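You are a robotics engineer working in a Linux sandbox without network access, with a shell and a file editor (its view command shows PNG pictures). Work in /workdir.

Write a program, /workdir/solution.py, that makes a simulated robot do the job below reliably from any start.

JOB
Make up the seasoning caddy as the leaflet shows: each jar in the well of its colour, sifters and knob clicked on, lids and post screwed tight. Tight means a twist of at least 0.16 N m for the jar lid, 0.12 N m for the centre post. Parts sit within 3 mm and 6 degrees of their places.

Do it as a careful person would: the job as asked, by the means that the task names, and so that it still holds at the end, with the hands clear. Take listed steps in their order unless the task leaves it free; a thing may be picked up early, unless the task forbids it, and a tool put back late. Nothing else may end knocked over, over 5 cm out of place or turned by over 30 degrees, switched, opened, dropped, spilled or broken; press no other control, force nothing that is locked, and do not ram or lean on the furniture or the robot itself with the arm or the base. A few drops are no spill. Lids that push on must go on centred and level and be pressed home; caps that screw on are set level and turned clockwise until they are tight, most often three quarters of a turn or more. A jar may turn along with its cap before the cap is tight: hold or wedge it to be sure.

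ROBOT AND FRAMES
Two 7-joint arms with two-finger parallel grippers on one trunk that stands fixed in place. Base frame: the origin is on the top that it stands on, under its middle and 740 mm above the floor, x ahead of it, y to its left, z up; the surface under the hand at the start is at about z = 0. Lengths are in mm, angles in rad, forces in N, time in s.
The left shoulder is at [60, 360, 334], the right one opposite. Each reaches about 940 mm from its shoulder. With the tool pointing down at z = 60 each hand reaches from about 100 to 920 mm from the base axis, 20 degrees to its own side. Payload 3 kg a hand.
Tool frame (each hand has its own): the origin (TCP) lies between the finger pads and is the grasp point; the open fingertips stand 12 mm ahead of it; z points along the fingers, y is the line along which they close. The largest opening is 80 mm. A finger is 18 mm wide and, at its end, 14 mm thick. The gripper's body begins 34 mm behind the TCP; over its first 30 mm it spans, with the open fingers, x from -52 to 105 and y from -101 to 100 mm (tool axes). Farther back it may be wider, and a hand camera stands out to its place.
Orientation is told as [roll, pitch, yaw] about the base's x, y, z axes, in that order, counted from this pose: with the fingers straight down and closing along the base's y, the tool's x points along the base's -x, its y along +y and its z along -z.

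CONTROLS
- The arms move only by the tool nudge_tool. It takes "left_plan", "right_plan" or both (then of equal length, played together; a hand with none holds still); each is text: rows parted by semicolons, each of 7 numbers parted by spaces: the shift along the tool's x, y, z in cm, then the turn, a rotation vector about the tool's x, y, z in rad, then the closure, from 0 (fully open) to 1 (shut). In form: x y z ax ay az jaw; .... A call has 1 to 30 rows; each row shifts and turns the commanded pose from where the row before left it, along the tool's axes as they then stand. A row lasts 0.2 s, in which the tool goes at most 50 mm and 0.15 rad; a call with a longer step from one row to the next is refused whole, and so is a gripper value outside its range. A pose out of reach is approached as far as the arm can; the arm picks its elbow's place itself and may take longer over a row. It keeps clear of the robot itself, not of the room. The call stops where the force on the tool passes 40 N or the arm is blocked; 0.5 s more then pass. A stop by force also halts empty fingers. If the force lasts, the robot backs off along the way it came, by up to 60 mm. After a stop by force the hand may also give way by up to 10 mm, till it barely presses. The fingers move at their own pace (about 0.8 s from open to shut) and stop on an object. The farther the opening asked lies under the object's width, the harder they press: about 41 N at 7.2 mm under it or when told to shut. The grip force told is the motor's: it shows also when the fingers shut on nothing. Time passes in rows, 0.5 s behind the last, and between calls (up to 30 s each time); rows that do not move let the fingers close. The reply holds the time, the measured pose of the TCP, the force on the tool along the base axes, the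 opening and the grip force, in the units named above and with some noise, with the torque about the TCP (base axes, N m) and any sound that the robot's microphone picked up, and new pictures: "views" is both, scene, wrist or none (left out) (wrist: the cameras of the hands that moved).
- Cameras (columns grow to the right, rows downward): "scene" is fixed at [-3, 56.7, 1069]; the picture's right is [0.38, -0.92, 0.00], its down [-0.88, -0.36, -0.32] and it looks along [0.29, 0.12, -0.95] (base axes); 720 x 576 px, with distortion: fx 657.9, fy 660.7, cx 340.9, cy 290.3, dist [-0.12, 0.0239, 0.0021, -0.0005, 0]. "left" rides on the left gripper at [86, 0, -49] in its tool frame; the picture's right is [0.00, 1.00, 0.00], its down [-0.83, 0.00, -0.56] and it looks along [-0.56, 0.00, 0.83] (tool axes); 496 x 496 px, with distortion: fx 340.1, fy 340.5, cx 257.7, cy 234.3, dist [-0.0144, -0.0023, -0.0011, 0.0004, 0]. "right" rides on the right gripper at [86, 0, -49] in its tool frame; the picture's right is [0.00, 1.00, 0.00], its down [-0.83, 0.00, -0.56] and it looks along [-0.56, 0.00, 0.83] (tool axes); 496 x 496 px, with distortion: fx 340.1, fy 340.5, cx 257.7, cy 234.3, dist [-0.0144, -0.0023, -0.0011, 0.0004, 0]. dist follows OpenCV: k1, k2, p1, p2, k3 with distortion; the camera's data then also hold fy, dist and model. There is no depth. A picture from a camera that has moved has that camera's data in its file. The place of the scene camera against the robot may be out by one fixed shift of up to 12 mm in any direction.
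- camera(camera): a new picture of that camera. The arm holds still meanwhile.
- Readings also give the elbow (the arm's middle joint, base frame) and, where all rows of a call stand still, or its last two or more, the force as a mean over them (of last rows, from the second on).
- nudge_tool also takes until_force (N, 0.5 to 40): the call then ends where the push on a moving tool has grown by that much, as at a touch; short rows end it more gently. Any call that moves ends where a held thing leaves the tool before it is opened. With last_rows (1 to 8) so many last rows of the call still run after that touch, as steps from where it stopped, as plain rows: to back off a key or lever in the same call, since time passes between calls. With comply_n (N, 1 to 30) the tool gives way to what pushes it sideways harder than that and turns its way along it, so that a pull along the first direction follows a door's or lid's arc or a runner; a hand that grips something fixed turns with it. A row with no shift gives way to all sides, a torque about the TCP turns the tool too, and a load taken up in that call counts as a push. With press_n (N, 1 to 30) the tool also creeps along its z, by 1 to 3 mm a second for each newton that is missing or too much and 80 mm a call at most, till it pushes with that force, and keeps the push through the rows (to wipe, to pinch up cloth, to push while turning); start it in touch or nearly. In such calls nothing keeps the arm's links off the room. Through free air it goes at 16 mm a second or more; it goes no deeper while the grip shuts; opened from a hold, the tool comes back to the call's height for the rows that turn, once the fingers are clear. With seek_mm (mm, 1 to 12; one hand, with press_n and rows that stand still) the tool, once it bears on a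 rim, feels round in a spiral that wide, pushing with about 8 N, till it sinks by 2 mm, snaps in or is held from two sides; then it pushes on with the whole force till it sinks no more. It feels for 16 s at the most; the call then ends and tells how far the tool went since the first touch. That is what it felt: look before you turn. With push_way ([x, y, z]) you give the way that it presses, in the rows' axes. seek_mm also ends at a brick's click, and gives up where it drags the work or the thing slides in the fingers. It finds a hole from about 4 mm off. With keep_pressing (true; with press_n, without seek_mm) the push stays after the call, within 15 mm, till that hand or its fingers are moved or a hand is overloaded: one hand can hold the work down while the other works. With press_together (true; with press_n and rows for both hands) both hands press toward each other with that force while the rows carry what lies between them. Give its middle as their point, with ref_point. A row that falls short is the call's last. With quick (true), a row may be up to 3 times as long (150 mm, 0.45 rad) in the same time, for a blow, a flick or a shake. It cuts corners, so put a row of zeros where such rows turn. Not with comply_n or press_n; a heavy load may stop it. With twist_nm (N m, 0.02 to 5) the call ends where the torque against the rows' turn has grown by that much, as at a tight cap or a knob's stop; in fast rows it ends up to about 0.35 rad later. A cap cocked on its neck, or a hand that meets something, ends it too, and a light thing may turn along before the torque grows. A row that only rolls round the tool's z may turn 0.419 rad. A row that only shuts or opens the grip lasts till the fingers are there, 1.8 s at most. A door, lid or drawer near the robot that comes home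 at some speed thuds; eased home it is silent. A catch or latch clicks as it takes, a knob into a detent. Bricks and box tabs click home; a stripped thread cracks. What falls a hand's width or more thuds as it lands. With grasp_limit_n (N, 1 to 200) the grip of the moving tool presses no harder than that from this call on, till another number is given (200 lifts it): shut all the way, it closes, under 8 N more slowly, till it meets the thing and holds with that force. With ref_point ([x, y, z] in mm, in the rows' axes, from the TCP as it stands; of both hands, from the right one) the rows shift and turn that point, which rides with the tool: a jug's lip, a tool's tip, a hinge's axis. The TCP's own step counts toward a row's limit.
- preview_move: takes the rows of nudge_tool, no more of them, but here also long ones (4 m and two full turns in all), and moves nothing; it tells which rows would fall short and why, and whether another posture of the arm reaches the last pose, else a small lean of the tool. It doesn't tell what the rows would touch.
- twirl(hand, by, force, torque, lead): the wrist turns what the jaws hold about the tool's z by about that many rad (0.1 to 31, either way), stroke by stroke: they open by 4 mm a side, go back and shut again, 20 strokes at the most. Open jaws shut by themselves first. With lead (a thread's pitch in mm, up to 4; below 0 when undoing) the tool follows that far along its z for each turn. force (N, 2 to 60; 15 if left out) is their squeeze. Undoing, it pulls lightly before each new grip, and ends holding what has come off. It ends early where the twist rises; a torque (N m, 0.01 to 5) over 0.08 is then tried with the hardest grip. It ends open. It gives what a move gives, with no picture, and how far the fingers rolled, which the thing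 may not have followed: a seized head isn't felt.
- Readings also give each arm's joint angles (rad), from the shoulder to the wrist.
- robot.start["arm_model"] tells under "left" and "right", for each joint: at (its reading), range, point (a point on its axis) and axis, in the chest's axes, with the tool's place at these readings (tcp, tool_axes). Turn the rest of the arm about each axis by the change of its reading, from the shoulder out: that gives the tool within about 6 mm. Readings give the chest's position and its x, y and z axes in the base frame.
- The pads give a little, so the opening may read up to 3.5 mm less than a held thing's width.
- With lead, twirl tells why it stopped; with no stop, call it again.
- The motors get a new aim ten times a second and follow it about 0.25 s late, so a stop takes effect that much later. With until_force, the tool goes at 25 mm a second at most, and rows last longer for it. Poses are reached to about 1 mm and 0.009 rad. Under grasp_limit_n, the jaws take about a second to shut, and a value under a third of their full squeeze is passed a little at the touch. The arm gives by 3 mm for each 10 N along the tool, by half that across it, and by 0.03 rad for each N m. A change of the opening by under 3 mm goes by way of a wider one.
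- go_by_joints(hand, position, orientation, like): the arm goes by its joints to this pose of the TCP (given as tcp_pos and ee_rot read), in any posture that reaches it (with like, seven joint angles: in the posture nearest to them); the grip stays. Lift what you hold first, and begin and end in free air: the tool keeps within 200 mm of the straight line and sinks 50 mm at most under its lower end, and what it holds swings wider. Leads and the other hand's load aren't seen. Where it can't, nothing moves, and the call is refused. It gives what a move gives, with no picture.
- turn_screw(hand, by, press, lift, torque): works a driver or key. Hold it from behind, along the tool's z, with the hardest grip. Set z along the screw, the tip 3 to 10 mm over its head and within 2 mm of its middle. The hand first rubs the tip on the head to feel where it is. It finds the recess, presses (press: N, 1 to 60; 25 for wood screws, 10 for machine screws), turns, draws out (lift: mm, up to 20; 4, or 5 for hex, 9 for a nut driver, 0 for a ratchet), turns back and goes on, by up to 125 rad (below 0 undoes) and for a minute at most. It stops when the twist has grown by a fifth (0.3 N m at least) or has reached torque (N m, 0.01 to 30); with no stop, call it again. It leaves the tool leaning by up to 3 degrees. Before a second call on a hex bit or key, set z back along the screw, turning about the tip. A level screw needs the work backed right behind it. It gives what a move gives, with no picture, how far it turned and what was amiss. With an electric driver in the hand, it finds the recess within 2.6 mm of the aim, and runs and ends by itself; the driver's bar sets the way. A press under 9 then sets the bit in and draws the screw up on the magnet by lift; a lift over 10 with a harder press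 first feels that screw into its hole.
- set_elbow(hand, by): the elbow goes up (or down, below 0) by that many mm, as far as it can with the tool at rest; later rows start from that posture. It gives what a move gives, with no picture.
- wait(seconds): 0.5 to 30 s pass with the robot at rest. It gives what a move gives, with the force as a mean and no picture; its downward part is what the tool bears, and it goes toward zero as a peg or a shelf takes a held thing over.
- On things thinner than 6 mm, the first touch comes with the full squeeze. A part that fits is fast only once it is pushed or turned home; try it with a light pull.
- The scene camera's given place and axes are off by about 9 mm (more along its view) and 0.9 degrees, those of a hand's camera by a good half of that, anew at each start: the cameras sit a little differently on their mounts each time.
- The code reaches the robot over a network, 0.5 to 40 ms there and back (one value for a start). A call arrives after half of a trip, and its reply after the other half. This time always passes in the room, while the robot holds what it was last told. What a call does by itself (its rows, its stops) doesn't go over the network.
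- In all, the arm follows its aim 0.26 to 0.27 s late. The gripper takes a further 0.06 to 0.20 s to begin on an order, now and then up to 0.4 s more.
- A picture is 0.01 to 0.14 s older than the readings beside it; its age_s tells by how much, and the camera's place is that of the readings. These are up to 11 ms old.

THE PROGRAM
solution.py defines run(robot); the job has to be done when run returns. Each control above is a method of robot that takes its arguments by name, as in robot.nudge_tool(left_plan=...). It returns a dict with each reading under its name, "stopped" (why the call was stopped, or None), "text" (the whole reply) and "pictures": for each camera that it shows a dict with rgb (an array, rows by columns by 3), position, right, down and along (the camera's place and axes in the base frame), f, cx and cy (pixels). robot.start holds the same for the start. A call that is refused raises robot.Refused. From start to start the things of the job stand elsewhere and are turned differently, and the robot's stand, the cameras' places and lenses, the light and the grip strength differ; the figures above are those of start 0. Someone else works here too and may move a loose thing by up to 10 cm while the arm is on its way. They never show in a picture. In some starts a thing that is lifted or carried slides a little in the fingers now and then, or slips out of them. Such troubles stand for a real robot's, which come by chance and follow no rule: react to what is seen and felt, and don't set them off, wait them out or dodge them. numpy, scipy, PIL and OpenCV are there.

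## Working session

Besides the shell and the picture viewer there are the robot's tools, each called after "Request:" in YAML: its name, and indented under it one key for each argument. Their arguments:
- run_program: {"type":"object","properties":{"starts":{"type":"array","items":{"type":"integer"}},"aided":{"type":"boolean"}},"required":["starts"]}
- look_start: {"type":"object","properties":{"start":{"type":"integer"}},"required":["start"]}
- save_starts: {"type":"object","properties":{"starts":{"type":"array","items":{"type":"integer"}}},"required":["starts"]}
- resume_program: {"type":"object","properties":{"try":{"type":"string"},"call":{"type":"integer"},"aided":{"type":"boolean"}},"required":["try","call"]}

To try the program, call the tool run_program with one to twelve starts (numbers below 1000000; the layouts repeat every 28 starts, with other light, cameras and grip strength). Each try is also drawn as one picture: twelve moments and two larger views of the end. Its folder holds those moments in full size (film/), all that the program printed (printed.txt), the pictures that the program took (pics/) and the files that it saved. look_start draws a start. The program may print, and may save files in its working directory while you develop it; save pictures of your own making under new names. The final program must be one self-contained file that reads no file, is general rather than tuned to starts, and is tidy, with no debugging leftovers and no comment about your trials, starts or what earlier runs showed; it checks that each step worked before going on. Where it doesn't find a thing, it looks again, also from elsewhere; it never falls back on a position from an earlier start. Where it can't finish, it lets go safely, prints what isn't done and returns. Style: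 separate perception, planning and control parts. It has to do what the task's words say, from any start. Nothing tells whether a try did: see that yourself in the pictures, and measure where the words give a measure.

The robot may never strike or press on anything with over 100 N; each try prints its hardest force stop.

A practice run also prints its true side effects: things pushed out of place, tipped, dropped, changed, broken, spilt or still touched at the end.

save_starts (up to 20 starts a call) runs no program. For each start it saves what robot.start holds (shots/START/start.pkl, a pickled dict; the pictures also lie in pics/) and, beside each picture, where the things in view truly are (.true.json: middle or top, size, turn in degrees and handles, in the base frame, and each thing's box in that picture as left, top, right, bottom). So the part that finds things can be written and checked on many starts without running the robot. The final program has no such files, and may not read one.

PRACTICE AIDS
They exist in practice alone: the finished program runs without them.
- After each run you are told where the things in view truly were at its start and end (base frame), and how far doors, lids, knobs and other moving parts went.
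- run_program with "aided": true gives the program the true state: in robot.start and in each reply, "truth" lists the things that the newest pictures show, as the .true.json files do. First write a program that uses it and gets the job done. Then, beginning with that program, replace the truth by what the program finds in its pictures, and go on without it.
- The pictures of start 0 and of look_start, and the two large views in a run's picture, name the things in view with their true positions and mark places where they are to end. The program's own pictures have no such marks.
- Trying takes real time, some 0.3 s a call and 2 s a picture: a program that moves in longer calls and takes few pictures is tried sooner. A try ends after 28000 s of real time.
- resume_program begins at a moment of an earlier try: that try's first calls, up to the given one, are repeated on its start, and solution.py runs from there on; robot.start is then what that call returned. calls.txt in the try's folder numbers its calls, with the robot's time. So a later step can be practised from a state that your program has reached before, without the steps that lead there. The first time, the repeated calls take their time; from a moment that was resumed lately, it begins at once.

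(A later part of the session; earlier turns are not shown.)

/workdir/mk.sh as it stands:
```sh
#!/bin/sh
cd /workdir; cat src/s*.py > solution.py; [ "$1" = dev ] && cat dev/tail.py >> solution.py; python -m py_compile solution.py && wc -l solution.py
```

```bash
cd /workdir; ./mk.sh dev; cat dev/tail.py dev/hooks.py; cat lg.sh dryall.sh
```

```text
2714 solution.py


# ---------------------------------------------------------------- development only
import pickle, time, traceback, os, sys
np.set_printoptions(precision=1, suppress=True, linewidth=200)
CFG = {}
exec(open('/workdir/dev/cfg.py').read(), CFG)
_LOG, _REC, _CHECK, _TRUTH, _N = open('log.txt', 'w'), [], [], {}, [0]
_NAME = {'paprika jar': 'red jar', 'turmeric jar': 'yellow jar', 'oregano jar': 'green jar', 'garlic jar': 'purple jar',
         'pepper jar': 'blue jar', 'sifter': 'sifter', 'jar lid': 'lid', 'centre post': 'post', 'carrying knob': 'knob',
         'caddy base': 'caddy'}
_LAST = {'truth': [], 'job': None, 'time': 0}
def log(*a):
    print(*a, file=_LOG, flush=True)
def vs_truth(name, pose):
    mid = place(pose, UP[None] * SHAPES[name].height / 2)[0]
    c = [t for t in _LAST['truth'] if _NAME.get(t['name']) == name]
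    if not c:
        return ''
    t = min(c, key=lambda t: length(mid - t['centre']))
    return f"err {mid - t['centre']} tilt {np.degrees(lean(pose)):.0f}:{t['tilt']}"
_call0 = Rig._call
def _call(self, control, **k):
    t = time.process_time() - _LAST.get('cpu', 0)
    try:
        r = _call0(self, control, **k)
    except Trouble as e:
        _N[0] += 1
        log(f'  #{_N[0]} {control} {e}'[:300], np.round(k.get('like', 0), 2).tolist())
        _REC.append((control, k, None))
        raise
    _N[0] += 1
    _LAST['cpu'] = time.process_time()
    if 'truth' in r:
        _LAST['truth'] = r['truth']
    _REC.append((control, k, {**r, 'pictures': {h: {a: b for a, b in p.items() if a != 'rgb'} for h, p in (r.get('pictures') or {}).items()}}))
    h = k.get('hand') or k.get('camera') or ('left' if 'left_plan' in k else 'right')
    if control == 'camera':
        log(f'  #{_N[0]} camera {h} cpu {t:.1f}')
    else:
        s = self.state
        opt = {a: b for a, b in k.items() if a not in ('left_plan', 'right_plan', 'hand', 'position', 'orientation', 'like')}
        rows = k.get(h + '_plan', '').count(';') + 1 if control == 'nudge_tool' else ''
        extra = [l.replace('the force on the tool ', 'force ').replace(' by as much as was asked', '')[:90] for l in r['text'].split('\n') if not l.startswith(('time', 'left_', 'right_', 'chest', 'pictures', 'truth', 'head pan', 'stops so far')) and 'joints allow' not in l and l.strip()]
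        log(f"  #{_N[0]} {s['time']} {control[:5]}{rows} {h[0]} {opt or ''} p={s[h + '_tcp_pos']} e={np.round(s[h + '_ee_rot'], 2).tolist()} F={s[h + '_contact_force']} T={s[h + '_torque']} op={s[h + '_opening']} cpu {t:.1f}", *extra)
    return r
Rig._call = _call
def _wrap(cls, name, before=None, after=None):
    f = getattr(cls, name) if cls else globals()[name]
    def g(*a, **k):
        if before:
            m = before(*a, **k)
            if m: log(m)
        r = f(*a, **k)
        if after:
            m = after(r, *a, **k)
            if m: log(m)
        return r
    setattr(cls, name, g) if cls else globals().__setitem__(name, g)
_grades = []
_wrap(None, 'grade', after=lambda r, *a, **k: _grades.append(round(float(r), 2)))
def _state(job):
    s = job.scene
    return dict(call=_N[0], parts=[(p.name, p.pose, s.parts.index(p.base) if p.base else None) for p in s.parts], leaflets=np.float32(s.leaflets),
                clutter=np.float32(s.clutter), walls=s.walls, near_walls=s.near_walls, cams={h: (c.mount, c.error, c.cast) for h, c in job.cameras.items()},
                parked=set(job.parked), rest=dict(job.planner.rest), jaw=dict(job.rig.jaw), joints={h: job.rig.joints(h) for h in HANDS})
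def restore(job, st, sums):
    s = job.scene
    s.parts = [Part(n, p) for n, p, _ in st['parts']]
    for p, (_, _, b) in zip(s.parts, st['parts']):
        p.base = None if b is None else s.parts[b]
    s.leaflets, s.clutter, s.walls, s.near_walls = st['leaflets'], st['clutter'], st['walls'], st['near_walls']
    s.table.sums = sums
    s.floor = s.table.heights()
    for h, c in job.cameras.items():
        c.mount, c.error, c.cast = st['cams'][h]
    job.parked, job.planner.rest, job.cruise = set(st['parked']), dict(st['rest']), CRUISE
def _check(job, kind):
    _CHECK.append(_state(job))
    return f'ADVANCE {kind} at call {_N[0]}'
_wrap(Job, 'advance', before=_check)
exec(open('/workdir/dev/hooks.py').read())
_run0 = run
_init0 = Job.__init__
def _init(self, robot):
    _LAST['job'] = self
    _init0(self, robot)
Job.__init__ = _init
def run(robot):
    _LAST['truth'] = robot.start.get('truth', [])
    start0 = robot.start
    if CFG.get('resume'):
        folder, call = CFG['resume']
        old = pickle.load(open(f'/workdir/runs/{folder}/rec.pkl', 'rb'))
        st = [c for c in old['check'] if c['call'] == call][-1]
        _N[0] = call
        robot.start = {**robot.start, 'pictures': pickle.load(open('/workdir/shots/0/start.pkl', 'rb'))['pictures']}
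        def survey(job):
            restore(job, st, old['sums'])
            job.survey_views = []
        Job.survey = survey
    try:
        CFG['main'](globals(), robot) if CFG.get('main') else _run0(robot)
    except Exception:
        traceback.print_exc(limit=-4, file=sys.stdout)
        traceback.print_exc(file=_LOG)
    finally:
        job = _LAST['job']
        _CHECK.append(_state(job))
        pickle.dump(dict(rec=_REC, check=_CHECK, sums=np.float32(job.scene.table.sums),
                         start={**start0, 'pictures': {h: {a: b for a, b in p.items() if a != 'rgb'} for h, p in (start0.get('pictures') or {}).items()}}), open('rec.pkl', 'wb'))
        _LOG.close()
        print('t', job.rig.state['time'], 'calls', _N[0], 'cpu', round(time.process_time()))
_wrap(Scene, 'confirm', before=lambda s, p, v: _grades.clear() or _LAST.__setitem__('before', p.middle),
      after=lambda r, s, p, v: f"CONFIRM {p.name} {r} grades {_grades} moved {p.middle - _LAST['before']} at {p.middle} {vs_truth(p.name, p.pose)}")
_sup = []
_wrap(None, 'fit_edges', after=lambda r, *a, **k: _sup.append(round(float(max(r.values(), default=0)), 2)))
_wrap(None, 'held_pose', before=lambda *a: _sup.clear(), after=lambda r, name, pose, view, tool: f"HELD {name} support {_sup[:1]} best {max(_sup)} change {untwist(r @ inverse(pose)) * [1, 1, 1, 57, 57, 57]} given {vs_truth(name, tool @ pose)} seen {vs_truth(name, tool @ r)}")
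_wrap(Scene, 'find', after=lambda r, s, name, *a: f"FIND {name} {[p.middle.round().tolist() for p in r]}")
_wrap(Job, 'carry_out', before=lambda j, m: f"MOVE {m.part.name} {m.pick.hand} from {m.part.middle} to {'seat' if m.seat else 'table' if m.puts else 'hand'} {m.puts and m.puts[0].pose[:3, 3]} cost {m.cost:.1f}")
_wrap(Job, 'recover', before=lambda j, t: f"RECOVER {t}")
_wrap(Fitter, 'lower', after=lambda r, s, pose, *a: f"LOWERED to {s.load_offset(pose)}")
_wrap(Fitter, 'stroke', after=lambda r, s, hand, part, *a, **k: f"STROKE {part.name} {r} turned {part.turned:.2f}")
_wrap(Scout, 'survey', after=lambda r, j: print('lacking', {n: j.scene.lacking(n) for n in NEEDED if j.scene.lacking(n)}))
#!/bin/sh
# lg.sh run from to : log lines between two call numbers
awk -v a=$2 -v b=$3 '{ if ($1 ~ /^#/) n=substr($1,2)+0; if (n>=a && n<=b) print }' /workdir/runs/$1/log.txt | sed 's/ head pan, tilt: [^]]*]//; s/ stops so far: [0-9]*, the hardest at [0-9]* N//; s/cpu 0\.[0-9]//; s/, /,/g; s/-0\.0\([],]\)/0\1/g; s/\([[,]\)0\.0\([],]\)/\10\2/g' | cut -c1-${4:-200}
export OMP_NUM_THREADS=1 OPENBLAS_NUM_THREADS=1; cd /workdir; echo "$@" | tr ' ' '\n' | xargs -P2 -I{} sh -c 'python -m dev.dry {} > /tmp/dry{}.txt 2>&1'; for n in "$@"; do uniq /tmp/dry$n.txt | grep -v "made up\|given up"; done
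```

```bash
cd /workdir; cat src/s3_arm.py src/s4a_look.py
```

```text
# ======================================================================================================
# Planning: the arms and the room that they move in
# ======================================================================================================

JOINT_RANGE = np.array([[-2.862, 2.862], [-1.727, 1.727], [-2.862, 2.862], [0.105, 3.036],
                        [-2.862, 2.862], [-0.575, 3.124], [-3.647, 2.076]])
USUAL_RANGE = np.array([[-2.8, 2.8], [-1.05, 1.68], [-1.5, 1.5], [0.4, 2.99],      # the arm doesn't foul itself
                        [-1.45, 1.45], [0.08, 3.08], [-3.6, 2.03]])
UPPER_ARM, FOREARM, WRIST = np.array([[82.5, 0, 316], [-82.5, 0, 384], [-88, 0, 207]])
SHOULDER = {"left": np.array([60.0, 360, 334]), "right": np.array([60.0, -360, 334])}

# Balls (x, y, z, radius) that fill each link of the right arm in its own frame, and the hand in the tool frame.
LINK_BALLS = [np.array(balls, float) for balls in (
    [(0, -80, 0, 55), (0, -30, 0, 58), (0, 0, -120, 60), (0, 0, -180, 60), (0, -35, -65, 58)],
    [(0, 30, 0, 58), (0, 80, 0, 55), (0, 35, 65, 58), (0, 0, 120, 58), (0, 0, 170, 57)],
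    [(0, 0, 216, 58), (25, 15, 262, 55), (82, 60, 316, 54), (82, 20, 316, 54)],
    [(0, -20, 0, 54), (0, -60, 0, 54), (-82, 0, 100, 57), (-55, -18, 40, 56), (-82, 0, 55, 55)],
    [(0, 30, 0, 48), (0, 82, 0, 48), (0, 0, -225, 55), (0, 45, -180, 42), (0, 78, -135, 32),
     (0, 88, -95, 30), (0, 92, -55, 32)],
    [(0, -9, 0, 48), (-45, 0, 0, 45), (-88, 0, -38, 45), (-88, 0, 0, 45), (-88, 0, 35, 45),
     (-88, 0, 75, 45)])]
LINK_OF_BALL = np.concatenate([[link] * len(balls) for link, balls in enumerate(LINK_BALLS)])
HAND_BALLS = np.concatenate([
    grid([0], np.linspace(-76, 76, 7), [-76], [28]),                    # body
    grid([-14, 14], np.linspace(-90, 90, 13), [-45], [11]),             # its front edges
    grid([-38, 38], [-22, 0, 22], [-58, -85], [15]),                    # camera bracket
    grid([0], [-62, 62], [-125], [28]),                                 # grip on the last link
    [(93, 0, -64, 19), (66, 0, -76, 13), (55, 0, -125, 28)]])           # camera and its stalk
FINGER_BALLS = np.concatenate([grid([-4, 4], [5, 9], [7], [5]), grid([-2, 2], [8], [-3], [8]),
                               [(0, 10, -14, 10), (0, 13, -26, 13)]])


def hand_balls(opening):
    finger = FINGER_BALLS + [0, opening / 2, 0, 0]
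    return np.concatenate([HAND_BALLS, finger, finger * [1, -1, 1, 1]])


def ball_gap(first, second):
    """Smallest distance between two sets of balls, for each entry of their leading axes."""
    apart = length(first[..., :, None, :3] - second[..., None, :, :3])
    return (apart - first[..., :, None, 3] - second[..., None, :, 3]).min((-1, -2))


def joint_margin(joints, limits=JOINT_RANGE):
    return np.minimum(joints - limits[:, 0], limits[:, 1] - joints)


def awkwardness(joints):
    """Cost of a posture: joints near their ends, a swung-out elbow, a twisted or stretched arm."""
    near_end = np.maximum(0, 0.3 - joint_margin(joints)) ** 2 @ [20, 20, 20, 8, 20, 20, 20]
    stretched = 12 * np.maximum(0, 1.05 - joints[..., 3]) ** 2
    return near_end + stretched + 0.6 * abs(joints[..., 2]) + 0.25 * joints[..., 4] ** 2


class Arm:
    """Kinematics of one arm.  All methods take stacks of postures or poses."""

    def __init__(self, hand):
        self.hand = hand
        self.shoulder = SHOULDER[hand]
        mirror = 1 if hand == "right" else -1
        self.sign = np.array([mirror, 1, mirror, 1, mirror, 1, mirror])
        self.link_balls = [balls * [1, mirror, 1, 1] for balls in LINK_BALLS]

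    def frames(self, joints):
        angles = joints * self.sign
        frame, frames = shift(self.shoulder), []
        for index, offset in enumerate([None, None, None, UPPER_ARM, FOREARM, None, WRIST]):
            if offset is not None:
                frame = frame @ shift(offset)
            frame = frame @ (rot_y if index % 2 else rot_z)(angles[..., index])
            frames.append(frame)
        return frames

    def tool(self, joints):
        return self.frames(joints)[-1]

    def balls(self, joints):
        """The balls of the links, and the tool's pose."""
        frames = self.frames(joints)
        return np.concatenate([carry_balls(f, b) for f, b in zip(frames, self.link_balls)], -2), frames[-1]

    def follow(self, joints, tools):
        """The postures that the robot's own least-motion control takes along a row of tool poses."""
        path, margin = [], np.minimum(joint_margin(joints) - 0.003, 0.02)
        for target in tools:
            for _ in range(3):
                frames = np.array(self.frames(joints))
                tool = frames[-1]
                axes = frames[np.arange(7), :3, [2, 1, 2, 1, 2, 1, 2]] * self.sign[:, None]
                jacobian = np.hstack([np.cross(axes, tool[:3, 3] - frames[:, :3, 3]) / 1000, axes]).T
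                error = np.r_[(target[:3, 3] - tool[:3, 3]) / 1000, untwist(target @ inverse(tool))[3:]]
                joints = joints + jacobian.T @ np.linalg.solve(jacobian @ jacobian.T + 1e-5 * np.eye(6), error)
            if length(error[:3]) > 5e-4 or (joint_margin(joints) < margin).any():
                break
            path.append(joints)
        return np.array(path).reshape(-1, 7)

    def postures(self, tools, samples=96):
        """Postures that reach the tool poses, as the pose's index and the joint angles of each."""
        last = np.linspace(*USUAL_RANGE[6], samples + 2)[1:-1] * self.sign[6]
        wrist = tools[:, None, :3, :3] @ rot_z(-last)[:, :3, :3]
        reach = tools[:, None, :3, 3] - wrist @ WRIST - self.shoulder
        upper, fore = length(UPPER_ARM), length(FOREARM)
        bend = ((reach ** 2).sum(-1) - upper ** 2 - fore ** 2) / (2 * upper * fore)
        index, sample = np.nonzero(abs(bend) < 1)
        wrist, reach, t7 = wrist[index, sample], reach[index, sample], last[sample]
        t4 = np.arctan2(82.5, 316) + np.arctan2(82.5, 384) + np.arccos(bend[index, sample])
        from_forearm = FOREARM + rot_y(-t4)[:, :3, :3] @ UPPER_ARM
        from_wrist = np.einsum("nji,nj->ni", wrist, reach)
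        sine = -from_wrist[:, 1] / from_forearm[:, 0]
        t5 = np.arcsin(np.clip(sine, -1, 1))
        t6 = (np.arctan2(from_forearm[:, 0] * np.cos(t5), from_forearm[:, 2])
              - np.arctan2(from_wrist[:, 0], from_wrist[:, 2]))
        t6 = wrap(t6 - 1.27) + 1.27
        arm = wrist @ (rot_y(-t6) @ rot_z(-t5) @ rot_y(-t4))[:, :3, :3]
        way = np.where(arm[:, 2, 0] < 0, 1, -1)         # whether the upper arm leans forwards or backwards
        t1, t3 = np.arctan2(way * arm[:, 1, 2], way * arm[:, 0, 2]), np.arctan2(way * arm[:, 2, 1], abs(arm[:, 2, 0]))
        t2 = way * np.arccos(np.clip(arm[:, 2, 2], -1, 1))
        joints = np.stack([t1, t2, t3, t4, t5, t6, t7], 1) * self.sign
        good = (abs(sine) <= 1) & (joint_margin(joints, USUAL_RANGE).min(1) > 0)
        return index[good], joints[good]


ARMS = {hand: Arm(hand) for hand in HANDS}


def other_hand(hand):
    return HANDS[1 - HANDS.index(hand)]


def stand_points():
    """Points on the robot's fixed parts: the feet of the arms, and the mast with its bracket."""
    angle = np.linspace(0, TURN, 80, endpoint=False)
    cos, sin = np.cos(angle), np.sin(angle)
    feet, mast = [], []
    for z in np.arange(0, 221, 10):
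        front, back, side = (np.interp(z, [10, 20, 70, 140], sizes)
                             for sizes in ([74, 68, 63, 58], [156, 135, 125, 60], [84, 72, 66, 58]))
        ring = np.c_[np.where(cos > 0, front, back) * cos, side * sin * (1 + 0.35 * np.maximum(0, -cos)), 0 * cos]
        feet += [ring + [*shoulder[:2], z] for shoulder in SHOULDER.values()]
    for z in np.arange(0, 1000, 10):
        radius = 54 if z < 80 else 24
        mast.append(np.c_[radius * cos - 0.28 * max(0, z - 100), radius * sin, z + 0 * cos][::4])
    mast += [np.c_[radius * cos, radius * sin, 75 + 0 * cos][::3] for radius in (32, 43)]
    mast.append(grid(np.arange(-140, 85, 8), np.arange(-30, 31, 10), [80, 95, 110]))
    return np.concatenate(feet), np.concatenate(mast)


FEET, MAST = stand_points()
STAND = np.r_[FEET, MAST]
STAND_TREE = cKDTree(STAND)
KEEP_OUT = cKDTree(FEET - np.sign(FEET) * [0, 9, 0])    # the feet of the arms as the robot's own control sees them
BERTH = 36.0                                            # how far it keeps a hand off; low fingers may come nearer


def under_stand(point):
    return length(STAND[STAND[:, 2] < 141, :2] - point[:2]).min() < 12


class Room:
    """Everything that one arm must keep off: table, walls, things, the robot itself."""

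    FAR = 45.0

    def __init__(self, hand, points, walls, other_joints, barred=(), link_berth=20.0, floor=BOARD):
        self.arm, self.barred, self.link_berth, self.floor = ARMS[hand], barred, link_berth, floor
        self.things = cKDTree(np.concatenate([points, [[0, 0, -1e4]]]), balanced_tree=False)
        self.walls = walls
        self.other = None
        if other_joints is not None:
            links, tool = ARMS[other_hand(hand)].balls(other_joints)
            self.other = np.concatenate([links, carry_balls(tool, hand_balls(80)[::3] + [0, 0, 0, 8])])
            self.other[:, 3] += 45

    def _gaps(self, tree, balls, berth=0.0):
        apart, _ = tree.query(balls[..., :3], distance_upper_bound=self.FAR + berth + balls[..., 3].max())
        return apart - balls[..., 3] - berth

    def gap(self, balls):
        """Free distance around each set of balls, the table top left aside."""
        back, left, right = self.walls
        x, y, _, radius = np.moveaxis(balls, -1, 0)
        walls = np.minimum(back - x, np.minimum(left - y, y - right)) - radius - 10
        gaps = np.minimum(self._gaps(self.things, balls), self._gaps(STAND_TREE, balls, 2))
        return np.minimum(np.minimum(gaps, walls).min(-1), self.FAR)

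    def hand_gap(self, tools, opening):
        balls, body = carry_balls(tools, hand_balls(opening)), slice(len(HAND_BALLS))
        above_table = (balls[..., 2] - balls[..., 3])[..., body].min(-1) - self.floor
        kept_off = self._gaps(KEEP_OUT, balls, BERTH)
        kept_off = np.where(tools[..., 2, 3] < 26, kept_off[..., body].min(-1), kept_off.min(-1))
        return np.min([self.gap(balls), above_table, kept_off], 0)

    def arm_gap(self, joints):
        """Free distance around the links, and between the arm, its hand and the rest of the robot."""
        links, tool = self.arm.balls(joints)
        hand = carry_balls(tool, np.r_[HAND_BALLS[::2], HAND_BALLS[-3:-2], [(0, 40, 0, 12), (0, -40, 0, 12)]])
        column = links[..., LINK_OF_BALL <= 1, :]
        moving, outer = links[..., LINK_OF_BALL >= 2, :], links[..., LINK_OF_BALL >= 4, :]
        gaps = [self.gap(moving) - self.link_berth, (moving[..., 2] - moving[..., 3]).min(-1) - 20,
                ball_gap(outer, column) - 30, ball_gap(hand, column) - BERTH + 6,
                ball_gap(hand, links[..., (LINK_OF_BALL >= 2) & (LINK_OF_BALL <= 4), :]) + 12]
        if self.other is not None:
            gaps.append(ball_gap(np.concatenate([moving, hand], -2), self.other))
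        return np.min(gaps, 0)

    def free_path(self, joints, tools, opening):
        """The postures along a row of tool poses, as far as the arm can follow it without touching anything."""
        path = self.arm.follow(joints, tools)
        if not len(path):
            return path
        gaps = np.array([self.arm_gap(np.r_[[joints], path]) + 3,
                         self.hand_gap(np.r_[[self.arm.tool(joints)], tools[:len(path)]], opening)])
        free = (gaps[:, 1:] > np.minimum(gaps[:, :1] - 1, 0)).all(0)
        return path[:np.argmin(np.r_[free, False])]

    def best_postures(self, tools, near=None, tries=3):
        """For each tool pose the least awkward posture with free links: its cost (inf if none), its angles."""
        costs, chosen = np.full(len(tools), np.inf), np.zeros((len(tools), 7))
        index, joints = self.arm.postures(tools)
        cost = awkwardness(joints)
        if near is not None:
            cost = cost + 0.5 * abs(joints - near).max(1)
        for posture in self.barred:
            cost = cost + 15 * (abs(joints - posture).max(1) < 0.3)
        for _ in range(tries):
            if not len(index):
                break
            order = np.lexsort((cost, index))
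            first = order[np.r_[True, np.diff(index[order]) > 0]]
            gap = self.arm_gap(joints[first])
            free = first[gap > 0]
            costs[index[free]] = cost[free] + np.maximum(0, 20 - gap[gap > 0]) / 20
            chosen[index] = np.where(np.isinf(costs[index])[:, None], 0, chosen[index])
            chosen[index[first]] = joints[first]
            keep = np.isinf(costs[index]) & (abs(joints - chosen[index]).max(1) > 0.35)
            index, joints, cost = index[keep], joints[keep], cost[keep]
        return costs, chosen

    def sight(self, eyes, target, skip):
        """Whether nothing stands between each eye and the target; `skip` mm round the target don't count."""
        reach = length(eyes - target)[:, None]
        along = skip + (reach - skip) * np.linspace(0, 1, 24)
        points = target + unit(eyes - target)[:, None] * along[..., None]
        balls = np.concatenate([points, np.zeros(along.shape + (1,))], -1)
        columns = np.min([length(points[..., :2] - s[:2]).min(1) for s in SHOULDER.values()], 0)
        return (self._gaps(self.things, balls).min(1) > 10) & (self._gaps(STAND_TREE, balls).min(1) > 10) & (
            columns > 75)


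class Route:
    """Finds a way through joint space that rises clear of loose things and keeps off all that is known."""

    def __init__(self, room, start, goal, opening, load, cruise, shunned, rng):
        self.room, self.opening, self.load, self.cruise, self.rng = room, opening, load, cruise, rng
        self.ends = np.array([start, goal])
        self.shunned = [joints for joints in shunned if abs(self.ends - joints).max(1).min() > 0.25]
        self.end_tools = room.arm.tool(self.ends)
        self.end_gaps, self.end_heights = self._measure(self.ends)[:2]

    def _measure(self, joints):
        tools = self.room.arm.tool(joints)
        hand = hand_balls(self.opening)
        balls = carry_balls(tools, hand if self.load is None else np.concatenate([hand, self.load]))
        gaps = np.minimum(self.room.gap(balls), self.room.arm_gap(joints) + 12)
        gaps = np.minimum(gaps, self.room.hand_gap(tools, self.opening) + 4)
        return gaps, (balls[..., 2] - balls[..., 3]).min(-1), tools

    def _free(self, joints, margin, slope):
        """Whether each posture is free.  Near the two ends less room will do, as they have less."""
        gaps, heights, tools = self._measure(joints)
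        for posture in self.shunned:
            gaps[abs(joints - posture).max(1) < 0.25] = -np.inf
        offsets = tools[:, None, :3, 3] - self.end_tools[:, :3, 3]
        gap_needed = (np.minimum(self.end_gaps, 8) - 2.5 + 0.01 * margin * length(offsets)).min(1)
        height_needed = (self.end_heights - 8 + slope * np.maximum(0, length(offsets[..., :2]) - 15)).min(1)
        return (gaps > np.minimum(gap_needed, margin)) & (heights > np.minimum(height_needed, self.cruise))

    def _leg_free(self, first, second, margin, slope):
        steps = int(abs(second - first) @ [24, 24, 14, 18, 10, 10, 5]) + 3
        return self._free(np.linspace(first, second, steps)[1:-1], margin, slope).all()

    def _above(self, end):
        """Postures straight above one end of the way."""
        rise = np.arange(1, 9) * 35.0
        joints = self.room.arm.follow(self.ends[end], shift(rise[:, None] * UP) @ self.end_tools[end])
        joints = joints[:np.argmin(np.r_[joint_margin(joints, USUAL_RANGE).min(1) > -0.7, False])]
        enough = np.searchsorted(rise, self.cruise + 10 - self.end_heights[end])
        return [joints[i] for i in sorted({min(i, len(joints) - 1) for i in (enough, enough + 2, 7)}) if i >= 0]

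    def _escape(self, end, margin, slope):
        """A chain of postures that leads from one end of the way into open room."""
        chain = [self.ends[end]]
        for _ in range(4):
            joints = chain[-1] + self.rng.normal(0, 0.25, (60, 7))
            joints = joints[(joint_margin(joints).min(1) > 0.05) & self._free(joints, margin, slope)]
            gaps, heights, _ = self._measure(joints)
            merit = np.minimum(gaps, 40) / 10 + np.minimum(heights, 300) / 50 - awkwardness(joints)
            chain += islice((step for step in joints[np.argsort(-merit)[:8]]
                             if self._leg_free(chain[-1], step, margin, slope)), 1)
        return chain[1:]

    def _random(self, count):
        mix = self.rng.uniform(0, 1, (count, 1))
        joints = self.ends[0] * mix + self.ends[1] * (1 - mix)
        joints += self.rng.normal([0, -0.4, 0, -0.35, 0, 0.3, 0], [0.4, 0.3, 0.25, 0.3, 0.3, 0.3, 0.4], (count, 7))
        return np.clip(joints, USUAL_RANGE[:, 0] + 0.15, USUAL_RANGE[:, 1] - 0.15)

    def _search(self, nodes, margin, slope):
        """Shortest way from the first node to the second; legs are checked only when they are needed."""
        cost = abs(nodes[:, None] - nodes).max(-1) + 0.4
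        queue, reached = [(0.0, 0.0, 0, 0)], {}
        while queue:
            _, so_far, node, before = heapq.heappop(queue)
            if node in reached or node and not self._leg_free(nodes[before], nodes[node], margin, slope):
                continue
            reached[node] = reached.get(before, []) + [nodes[node]]
            if node == 1:
                return reached[node]
            for after in set(range(len(nodes))) - set(reached):
                total = so_far + cost[node, after]
                heapq.heappush(queue, (total + (after != 1) * cost[after, 1], total, after, node))
        return None

    def find(self):
        """The postures to go through, near enough to each other for the robot to go straight; or none."""
        above = self._above(0) + self._above(1)
        for count, margin, slope in ((0, 20, 1.2), (16, 16, 0.8), (48, 10, 0.2)):
            escapes = [joints for end in (0, 1) if count for joints in self._escape(end, margin, slope)]
            extra = np.array(above + escapes + list(self._random(count))).reshape(-1, 7)
            nodes = np.concatenate([self.ends, extra[self._free(extra, margin, slope)] if len(extra) else extra])
            way = self._search(nodes, margin, slope)
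            if way:
                return [joints for first, second in zip(way, way[1:])
                        for joints in np.linspace(first, second, int(abs(second - first)[:6].max() / 1.1) + 2)[1:]]
        return []


def plan_look(room, mount, target, distance, near, opening, seen_from=(), pitches=(0, 0.3, 0.6, 0.9, 1.2),
              floor=60.0, steep=0.3):
    """Postures (best first, with costs) from which the hand's camera shows the target, if possible anew."""
    yaw, pitch = grid(np.arange(24) * TURN / 24, pitches).T
    turn = rot_z(yaw) @ rot_y(pitch) @ TOOL_DOWN
    ray = (turn @ mount)[:, :3, :3] @ unit(np.array([0, -0.06, 1]))
    eyes = target - distance * ray
    tools = shift(eyes - (turn @ mount)[:, :3, 3]) @ turn
    lowest = carry_balls(tools, hand_balls(opening)) @ [0, 0, 1, -1]
    usable = np.flatnonzero((lowest.min(1) > floor) & (room.hand_gap(tools, opening) > 22)
                            & room.sight(eyes, target, 62))
    cost, joints = room.best_postures(tools[usable], near)
    cost += steep * np.arccos(-ray[usable, 2])
    for eye in seen_from:
        cost += 6 * np.maximum(0, 0.8 - np.arccos(np.clip(ray[usable] @ unit(target - eye), -1, 1)))
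    return [(cost[i], joints[i]) for i in np.argsort(cost)[:4] if np.isfinite(cost[i])]


def plan_rest(room):
    """Postures in which an arm is out of the other's way: high, drawn in, turned to its own side."""
    side = np.sign(room.arm.shoulder[1])
    bearing = side * np.radians(np.arange(80, -21, -10))
    tools = shift(room.arm.shoulder * [1, 1, 0]) @ rot_z(bearing) @ shift([340, 0, 470]) @ TOOL_DOWN
    cost, joints = room.best_postures(tools)
    free = np.isfinite(cost) & (room.hand_gap(tools, 80) > 30)
    return list(joints[free][:3])
```

```bash
cd /workdir; cat src/s4b_plan.py
```

```text
# ======================================================================================================
# Planning: grasps, and which part goes where next
# ======================================================================================================

WIDTH = {"jar": 43.6, "sifter": 38.0, "lid": 46.0, "post": 21.3, "knob": 37.2}          # between the pads
OPENING = {kind: width + 15 for kind, width in WIDTH.items()}
GRASP_HEIGHTS = {"jar": (70, 50, 30), "sifter": (14,), "lid": (15,), "post": (112, 80, 45), "knob": (19,)}
APPROACH, HOVER = 55.0, 42.0                # the hand comes from so far along its fingers; a load from so high
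UPRIGHT_REACH = (312.0, 755.0)              # from a shoulder's axis, where the hand works well pointing down


class Grasp(NamedTuple):
    """A way to hold a part across its y axis: the TCP's z in its frame, the hand's tilt, the TCP's x."""
    height: float
    tilt: float
    aside: float = 0.0

    @property
    def tool(self):
        return shift([self.aside, 0, self.height]) @ rot_y(self.tilt) @ TOOL_DOWN


@lru_cache
def grasps_of(name, style):
    """The grasps of a part that leave it clear of the gripper's body.

    Styles: "fitting" for its seat; "wide" and "low" to stand it up; "across" to leave it lying; "foot" if it
    is upside down.  Low grasps may be off the middle.
    """
    kind = name.split()[-1]
    shape, heights = SHAPES[name], GRASP_HEIGHTS[kind]
    heights, tilts = {
        "fitting": (heights[:1], np.array([0] if kind in ("sifter", "lid") else [0, 1, -1, 2, -2]) * 0.2),
        "wide": (heights[:1], np.arange(-5, 6) * 0.2),
        "low": (heights, np.arange(-8, 9) * 0.15),
        "across": (heights, [way * (np.pi / 2 + 0.3 * step) for way in (1, -1) for step in range(-3, 4)]),
        "foot": ([shape.height - heights[0]], np.pi + np.arange(-5, 6) * 0.2)}[style]
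    asides = np.array([0, 1, -1] if style == "low" else [0]) * (12.0 if shape.square else 6.0)
    grasps = [Grasp(*way) for way in product(heights, tilts, asides)]
    return [grasp for grasp in grasps if place(inverse(grasp.tool), shape.cloud)[:, 2].min() > -31]


def fingertips(tools, opening):
    return place(tools, grid([-9, 9], np.array([-12, 0, 0, 12]) + np.array([-1, -1, 1, 1]) * opening / 2, [12]))


def clear_of_floor(tools, part):
    """Tool poses lifted until the open fingertips stay above what the part lies on."""
    lowest = fingertips(tools, OPENING[part.kind])[..., 2].min(-1)
    return shift(np.maximum(0, max(part.floor, 0) + 1 - lowest)[..., None] * UP) @ tools


def straight(tool, offset, steps=4):
    """Tool poses along a shift given in base axes."""
    return shift(np.linspace(0, 1, steps + 1)[1:, None] * offset) @ tool


def beyond_reach(points, hands=HANDS):
    """By how much places lie outside the rings in which the hands work pointing down, or in the other arm's lee."""
    beyond = []
    for hand in hands:
        reach, other = (spot[..., :2] - SHOULDER[hand][:2] for spot in (points, SHOULDER[other_hand(hand)]))
        radius = length(reach)
        passing = length(reach * np.clip(reach @ other / radius ** 2, 0, 1)[..., None] - other)
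        beyond.append(np.max([UPRIGHT_REACH[0] - radius, radius - UPRIGHT_REACH[1], 275 - passing], 0))
    return np.maximum(0, np.min(beyond, 0))


@dataclass(eq=False)
class Hold:
    """One hand at a part that rests somewhere."""
    hand: str
    grasp: Grasp
    pose: np.ndarray            # the part's, turned by its symmetry to suit the grasp
    tool: np.ndarray
    joints: np.ndarray
    approach: np.ndarray        # the posture drawn back along the fingers
    exit: list                  # the shifts that take the part out of its place
    hover: np.ndarray           # the posture at their end
    cost: float

    def cost_after(self, other):
        return self.cost + 0.2 * abs(self.joints - other.joints).max()


@dataclass(eq=False)
class Move:
    """A part to pick up, and where it is to go: a seat, a spot on the table, or (with no puts) the other hand."""
    part: Part
    pick: Hold
    puts: list = ()             # the holds that would do at the goal, the best first
    seat: Seat = None

    @property
    def cost(self):
        return self.pick.cost + sum(put.cost_after(self.pick) for put in self.puts[:1])


def cheapest(options):
    return min(options, key=lambda option: option.cost, default=None)


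def paired(part, picks, puts, seat=None):
    moves = [Move(part, pick, sorted((put for put in puts if put.grasp == pick.grasp),
                                     key=lambda put: put.cost_after(pick)), seat) for pick in picks]
    return [move for move in moves if move.puts]


def way_out(room, joints, tool, part, cramped):
    """The shifts that free a gripped part, and the posture at their end; a cramped one may first go aside."""
    rise = HOVER * UP
    asides = place(rot_z(np.arange(8) * TURN / 8), np.array([[55, 0, BOARD + 2]]))[:, 0] if cramped else []
    for shifts in [[rise]] + [[aside, rise] for aside in sorted(asides, key=lambda aside: aside @ tool[:3, 2])]:
        motions = np.eye(4)[None]
        for offset in shifts:
            motions = np.concatenate([motions, straight(motions[-1], offset)])
        gaps = room.gap(carry_balls(motions, part.balls()))
        if gaps.min() > min(gaps[0] - 3, 0):
            path = room.free_path(joints, motions[1:] @ tool, WIDTH[part.kind])
            if len(path) == len(motions) - 1:
                return shifts, path[-1]
    return None


def pushing_poses(part, way, floor):
    """Tool poses from which the shut fingers, and they alone, meet a part when they go this way."""
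    cloud, tree = part.cloud(), cKDTree(part.cloud())
    yaw, tilt = grid(np.arange(16) * TURN / 16, [0, 0.3, 0.6, 0.75, 0.9]).T
    turns = rot_z(yaw) @ rot_y(tilt) @ TOOL_DOWN
    tips = fingertips(turns, 0)
    turns = shift(-np.c_[tips.mean(1)[:, :2], tips[..., 2].min(1)]) @ turns
    heights = [floor + 3] + [cloud[:, 2].max() - 14] * int(part.lies)
    back, aside, height = grid([8, 15, 22], [-25, 0, 25] if part.lies else [0], heights).T[..., None]
    behind = part.middle * [1, 1, 0] + way * ((cloud - part.middle) @ way).min()
    tools = (shift(behind - back * way + aside * np.cross(UP, way) + height * UP)[:, None] @ turns).reshape(-1, 4, 4)
    balls = carry_balls(shift(14 * way) @ tools, hand_balls(0))
    gaps = tree.query(balls[..., :3], distance_upper_bound=40)[0] - balls[..., 3]
    return tools[(gaps[:, :len(HAND_BALLS)].min(1) > 0) & (gaps[:, len(HAND_BALLS):].min(1) < -3)]


class Planner:
    """Chooses holds and moves for one arm at a time; the other one waits in its rest posture."""

    def __init__(self, scene, joints_of):
        self.scene, self.joints_of = scene, joints_of
        self.rest = dict.fromkeys(HANDS)
        self.barred = {hand: [] for hand in HANDS}      # postures that have not worked out

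    def room(self, hand, without=(), other_joints=None, cramped=None):
        """The room for one arm; it has smaller margins round a cramped part."""
        other_joints = self.rest[other_hand(hand)] if other_joints is None else other_joints
        margins = (8, self.scene.floors_near(cramped.middle, 110).max()) if cramped else ()
        return Room(hand, self.scene.points(without), self.scene.walls, other_joints, self.barred[hand], *margins)

    def holds(self, hand, part, grasps, without, near=None, each=2, cramped=False):
        """The best ways, `each` for every grasp, in which a hand can be at a part and take it away.

        A cramped jar may be met askew; the pads then square it up.
        """
        if length(part.middle - SHOULDER[hand]) > 1020:
            return []
        room, opening = self.room(hand, without, cramped=cramped and part), OPENING[part.kind]
        if part.shape.square:
            ways = grid(np.arange(4) * TURN / 4, [0, 0.3, -0.3] if cramped else [0], range(len(grasps)))
        else:
            level_y = np.arctan2(part.pose[2, 1], part.pose[2, 0])
            ways = grid(level_y + np.arange(24) * TURN / 24, [0], range(len(grasps)))
        turns, skews, indices = ways[:, 0], ways[:, 1], ways[:, 2].astype(int)
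        poses = part.pose @ rot_z(turns)
        exact = poses @ rot_z(skews) @ np.array([grasp.tool for grasp in grasps])[indices]
        tools = clear_of_floor(exact, part)
        lift = (tools - exact)[:, 2, 3]
        usable = np.flatnonzero((lift < (4.5 if part.kind == "sifter" else 8)) & (tools[:, 2, 2] < -0.35))
        gaps = room.hand_gap(tools[usable, None] @ shift(-UP * np.linspace(0, APPROACH, 4)[:, None]), opening).min(1)
        usable, gaps = usable[gaps > 1.5], gaps[gaps > 1.5]
        tips = fingertips(tools, opening)
        on_board = tips[..., 2] < self.scene.table.lookup(ndimage.maximum_filter(self.scene.floor, 3), tips)
        costs, postures = room.best_postures(tools[usable], near)
        _, tilts, asides = np.array(grasps)[indices].T
        unsure = 6 * on_board.mean(1) + lift / 4 + 10 * abs(skews) + 3 * (asides != 0)
        unsure += 20 * abs(tilts) * (part.floor > CADDY_TOP - 5)
        costs += np.maximum(0, 14 - gaps) / 4 + (unsure + 5 * (1 + tools[:, 2, 2]) + 8 * abs(tools[:, 2, 1]))[usable]
        found = []
        for cost, joints, i in sorted(zip(costs, postures, usable), key=lambda option: option[0]):
            grasp, tool = grasps[indices[i]], tools[i]
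            if np.isfinite(cost) and sum(hold.grasp == grasp for hold in found) < each and len(found) < 16:
                back = room.free_path(joints, straight(tool, -APPROACH * tool[:3, 2]), opening)
                out = len(back) == 4 and way_out(room, joints, tool, part, cramped)
                if out:
                    found.append(Hold(hand, grasp, poses[i], tool, joints, back[-1], *out, cost + len(out[0])))
        return found

    def picks(self, hand, part, style, ignoring=(), **manner):
        without = self.scene.pile(part) + list(ignoring)
        return self.holds(hand, part, grasps_of(part.name, style), without, self.joints_of(hand), **manner)

    def seat_holds(self, hand, seat):
        return self.holds(hand, Part(seat.name, seat.pose), grasps_of(seat.name, "fitting"), seat.base.stack(), each=4)

    def middle_in_reach(self):
        """Whether a hand that points straight down can fit the post."""
        seat, = seats_for("post", self.scene.parts)
        return any(hold.grasp.tilt == 0 for hand in HANDS for hold in self.seat_holds(hand, seat))

    def direct_moves(self, part, puts, ignoring=()):
        """The moves of a level part straight to a seat; `puts` maps a hand and a seat to its holds there."""
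        moves = []
        for hand in HANDS if part.stands else ():
            seats = [seat for other, seat in puts if other == hand and seat.name == part.name]
            picks = self.picks(hand, part, "fitting", ignoring, each=3) if seats else []
            moves += [move for seat in seats for move in paired(part, picks, puts[hand, seat], seat)]
        return moves

    def spots(self, part, hand, room_needed, shunned):
        """Free spots, the handiest first, where a hand may leave a part."""
        spots, room = self.scene.free_spots([part])
        cost = (beyond_reach(spots, [hand]) / 60 + beyond_reach(spots) / 20 - np.minimum(room, 110) / 40
                + length(spots - part.middle) / 500 + np.maximum(0, spots[:, 0] - 450) / 100
                + np.maximum(0, 290 - length(spots - shunned[:, None])).sum(0) / 50)
        usable = (room > room_needed) & (beyond_reach(spots) < 30)
        chosen = []
        for spot in spots[usable][np.argsort(cost[usable])]:
            if len(chosen) < 14 and all(length(spot - other) > 90 for other in chosen):
                chosen.append(spot)
        return chosen

    def table_holds(self, hand, part, grasps, useful=lambda there: True, upright=True, shunned=()):
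        """Holds that leave a part on a free spot of the table where it is of use; upright, or leaning as it does."""
        poses = rot_z(np.arange(3 if part.shape.square else 1) * np.pi / 6)
        if not upright:
            poses = rot_z(np.arange(8) * TURN / 8) @ shift(-np.r_[part.middle[:2], part.floor]) @ part.pose
        room_needed = 95 if part.lies and not upright else 56
        for spot in self.spots(part, hand, room_needed, np.array([self.scene.caddy.middle, *shunned])):
            found = []
            for there in (Part(part.name, pose) for pose in shift(spot) @ poses):
                holds = self.holds(hand, there, grasps, [part])
                found += holds if holds and useful(Part(part.name, at_rest(there))) else []
            if found:
                return found
        return []

    def relocation(self, part, useful=lambda there: True, shunned=()):
        """A move that stands an ill-placed part on a useful spot, or is a first step to that."""
        if part.pose[2, 2] < -0.5:
            return cheapest([Move(part, pick) for hand in HANDS for pick in self.picks(hand, part, "foot")])

        def can_be_stood_up(there):
            return any(self.picks(hand, there, "wide", [part]) for hand in HANDS)

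        as_it_is = [] if part.stands else [("across" if part.lies else "low", False)]
        for style, upright in [("wide", True), ("low", True)] + as_it_is:
            moves = []
            for hand in HANDS:
                picks = self.picks(hand, part, style, cramped=style != "wide")
                if picks:
                    puts = self.table_holds(hand, part, sorted({pick.grasp for pick in picks}),
                                            can_be_stood_up if style == "across" else useful, upright, shunned)
                    moves += paired(part, picks, puts)
            if moves:
                return cheapest(moves)
        return None

    def clearance(self, part):
        """A move that takes away a loose neighbour which keeps the hands from a part."""
        near = [other for other in self.scene.parts if other is not part and not other.base
                and other.kind != "caddy" and length(other.middle - part.middle) < 200]
        styles = ("foot",) if part.pose[2, 2] < -0.5 else ("low", "across")

        def ways(ignoring):
            return sum(len(self.picks(*way, ignoring, cramped=True)) for way in product(HANDS, [part], styles))

        as_it_is = ways(())
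        for blockers in [[other] for other in near] + [near]:
            if ways(blockers) > as_it_is:
                moves = filter(None, (self.relocation(other, shunned=[part.middle]) for other in blockers))
                return cheapest(moves)
        return None

    def next_move(self, puts):
        """The best move of a loose part towards one of these seats, or None."""
        names = {seat.name for _, seat in puts}
        parts = [part for part in self.scene.parts if part.name in names and not part.base]
        move = cheapest([move for part in parts for move in self.direct_moves(part, puts)])
        for part in parts:
            move = move or self.relocation(part, partial(self.direct_moves, puts=puts, ignoring=[part]))
        for part in parts:
            move = move or self.clearance(part)
        return move

    def ways_off(self, room, part):
        """The free ways over the table that take a part from the robot's stand: how much farther, the motions."""
        for angle in np.arange(16) * TURN / 16:
            motions = shift(np.arange(0, 166, 15)[:, None] * [np.cos(angle), np.sin(angle), 0])
            floors = self.scene.table.lookup(self.scene.floor, place(motions, part.cloud())).max(1)
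            gaps, middles = room.gap(carry_balls(motions, part.balls())), place(motions, part.middle[None])[:, 0]
            free = (floors <= floors[0]) & (gaps > min(gaps[0] - 3, 15)) & (middles[:, 0] > min(middles[0, 0] - 1, 40))
            count = np.argmin(np.r_[free, False])
            gain = np.diff(STAND_TREE.query(middles[[0, count - 1]])[0])[0]
            if gain > 25:
                yield gain, motions[:count]

    def shove(self, part):
        """A hold from which the shut fingers can push or hook a part that no hand can grip out of its corner."""
        holds = []
        for hand in HANDS:
            room, beside = (self.room(hand, without, cramped=part) for without in ([part], ()))
            for gain, motions in self.ways_off(room, part):
                tools = pushing_poses(part, unit(motions[-1, :3, 3]), self.scene.floors_near(part.middle, 60).max())
                tools = tools[beside.hand_gap(tools, 0) > 2.5]
                costs, postures = beside.best_postures(tools, self.joints_of(hand))
                costs += 5 * tools[:, 2, 2] + (tools[:, 2, 3] - gain) / 20
                for i in np.argsort(costs)[:min(np.isfinite(costs).sum(), 4)]:
                    back = straight(np.eye(4), -APPROACH * tools[i, :3, 2])
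                    before = beside.free_path(postures[i], back @ tools[i], 0)
                    after = room.free_path(postures[i], np.concatenate([motions, back @ motions[-1]]) @ tools[i], 0)
                    if len(before) == 4 and len(after) == len(motions) + 4:
                        holds.append(Hold(hand, None, part.pose, tools[i], postures[i], before[-1],
                                          [motions[-1, :3, 3]], after[-1], costs[i]))
        return cheapest(holds)

    def handover(self, giver, name, grasp):
        """Where the other hand can take a part that is held by its foot: the postures of giver and taker."""
        taker, opening = other_hand(giver), OPENING[name.split()[-1]]
        x, y, z, yaw, roll = grid([330, 420, 510], [-80, 0, 80], [400, 470], [-0.6, 0, 0.6], np.arange(8) * TURN / 8).T
        poses = shift(np.c_[x, y, z]) @ rot_z(yaw) @ rot_x(np.sign(SHOULDER[giver][1]) * np.pi / 2) @ rot_z(roll)
        tools = {giver: poses @ grasp, taker: poses @ rot_z(np.pi / 2) @ grasps_of(name, "fitting")[0].tool}
        rooms = {hand: Room(hand, self.scene.points(), self.scene.walls, None, self.barred[hand]) for hand in HANDS}
        costs, joints = zip(*[rooms[hand].best_postures(tools[hand]) for hand in (giver, taker)])
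        for i in np.argsort(sum(costs))[:40]:
            tool, beside_giver = tools[taker][i], self.room(taker, (), joints[0][i])
            path = rooms[taker].free_path(joints[1][i], straight(tool, -90 * tool[:3, 2]), opening)
            if np.isfinite(sum(costs)[i]) and len(path) == 4 and beside_giver.arm_gap(path[-1]) > 0:
                return joints[0][i], path[-1]
        raise Trouble(f"the hands cannot meet to turn the {name} over")

    def free_turn(self, hand, part, way):
        """How far the hand can turn about a mounted part's axis from where it is, clockwise if `way` is -1."""
        room, joints = self.room(hand, part.stack()), self.joints_of(hand)
        tools = about(part.middle, rot_z(way * np.arange(1, 31) * 0.1)) @ room.arm.tool(joints)
        return max(0.1 * len(room.free_path(joints, tools, OPENING[part.kind] + 5)) - 0.1, 0)

    def caddy_shifts(self):
        """Straight shifts of the caddy through free room that bring its middle within reach, and no shift."""
        scene, centre = self.scene, self.scene.caddy.pose[:2, 3]
        things = np.r_[scene.points(scene.pile(scene.caddy)), STAND]
        tree = cKDTree(np.r_[things[things[:, 2] < 120], scene.table.cells[scene.floor.ravel() > 0]][:, :2])
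        shifts = grid(np.arange(-120, 121, 8), np.arange(-120, 121, 8))
        gaps = tree.query(centre + np.linspace(0, 1, 6)[:, None, None] * shifts)[0] - scene.caddy.shape.half_width
        free = gaps.min(0) > min(gaps[0, 0] - 1, 8)
        cost = beyond_reach(centre + shifts) + length(shifts) / 5 + np.maximum(0, 20 - gaps[-1]) / 2
        return [np.zeros(3)] + [np.r_[offset, 0] for offset in shifts[free][np.argsort(cost[free])[:7:3]]]

    def caddy_move(self, seats):
        """A way to turn and shift the caddy, by a jar without a lid, so that more of these seats come in reach.

        Returns the jar, the hold on it and the motions (base frame) to go through, or None.
        """
        caddy, places = self.scene.caddy, np.array([seat.pose[:3, 3] for seat in seats])
        places = np.r_[places, [caddy.pose[:3, 3]] * 2]
        carried = self.scene.pile(caddy)
        lidded = [part.stack()[-2] for part in carried if part.kind == "lid"]

        def worth(motions):
            beyond = beyond_reach(place(motions, places))
            return (beyond == 0).sum(-1) - np.minimum(beyond, 150).sum(-1) / 400

        ways = []
        for offset, way in product(self.caddy_shifts(), (1, -1)):
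            turns = about(caddy.pose[:3, 3] + offset, rot_z(way * np.arange(0.1, 3.5, 0.1))) @ shift(offset)
            motions = np.concatenate([straight(np.eye(4), offset, int(length(offset) / 10) + 1), turns])
            idle = length(place(motions, places) - places).max(1) < 30
            ways.append((motions, np.where(idle, -np.inf, worth(motions) - np.arange(len(motions)) / 100)))
        best, option = worth(np.eye(4)) - 0.05, None
        for hand, jar in product(HANDS, [part for part in carried if part.kind == "jar" and part not in lidded]):
            room = self.room(hand, carried)
            for hold, (motions, values) in product(self.picks(hand, jar, "fitting", each=4), ways):
                values = values - hold.cost / 30
                if values.max() > best:
                    path = room.free_path(hold.joints, motions[:values.argmax() + 1] @ hold.tool, OPENING["jar"])
                    for end in np.argsort(-values[:len(path)])[:4]:
                        tool = motions[end] @ hold.tool
                        away = room.free_path(path[end], straight(tool, -APPROACH * tool[:3, 2]), OPENING["jar"])
                        if values[end] > best and len(away) == 4:
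                            best, option = values[end], (jar, hold, motions[:end + 1])
        return option
```

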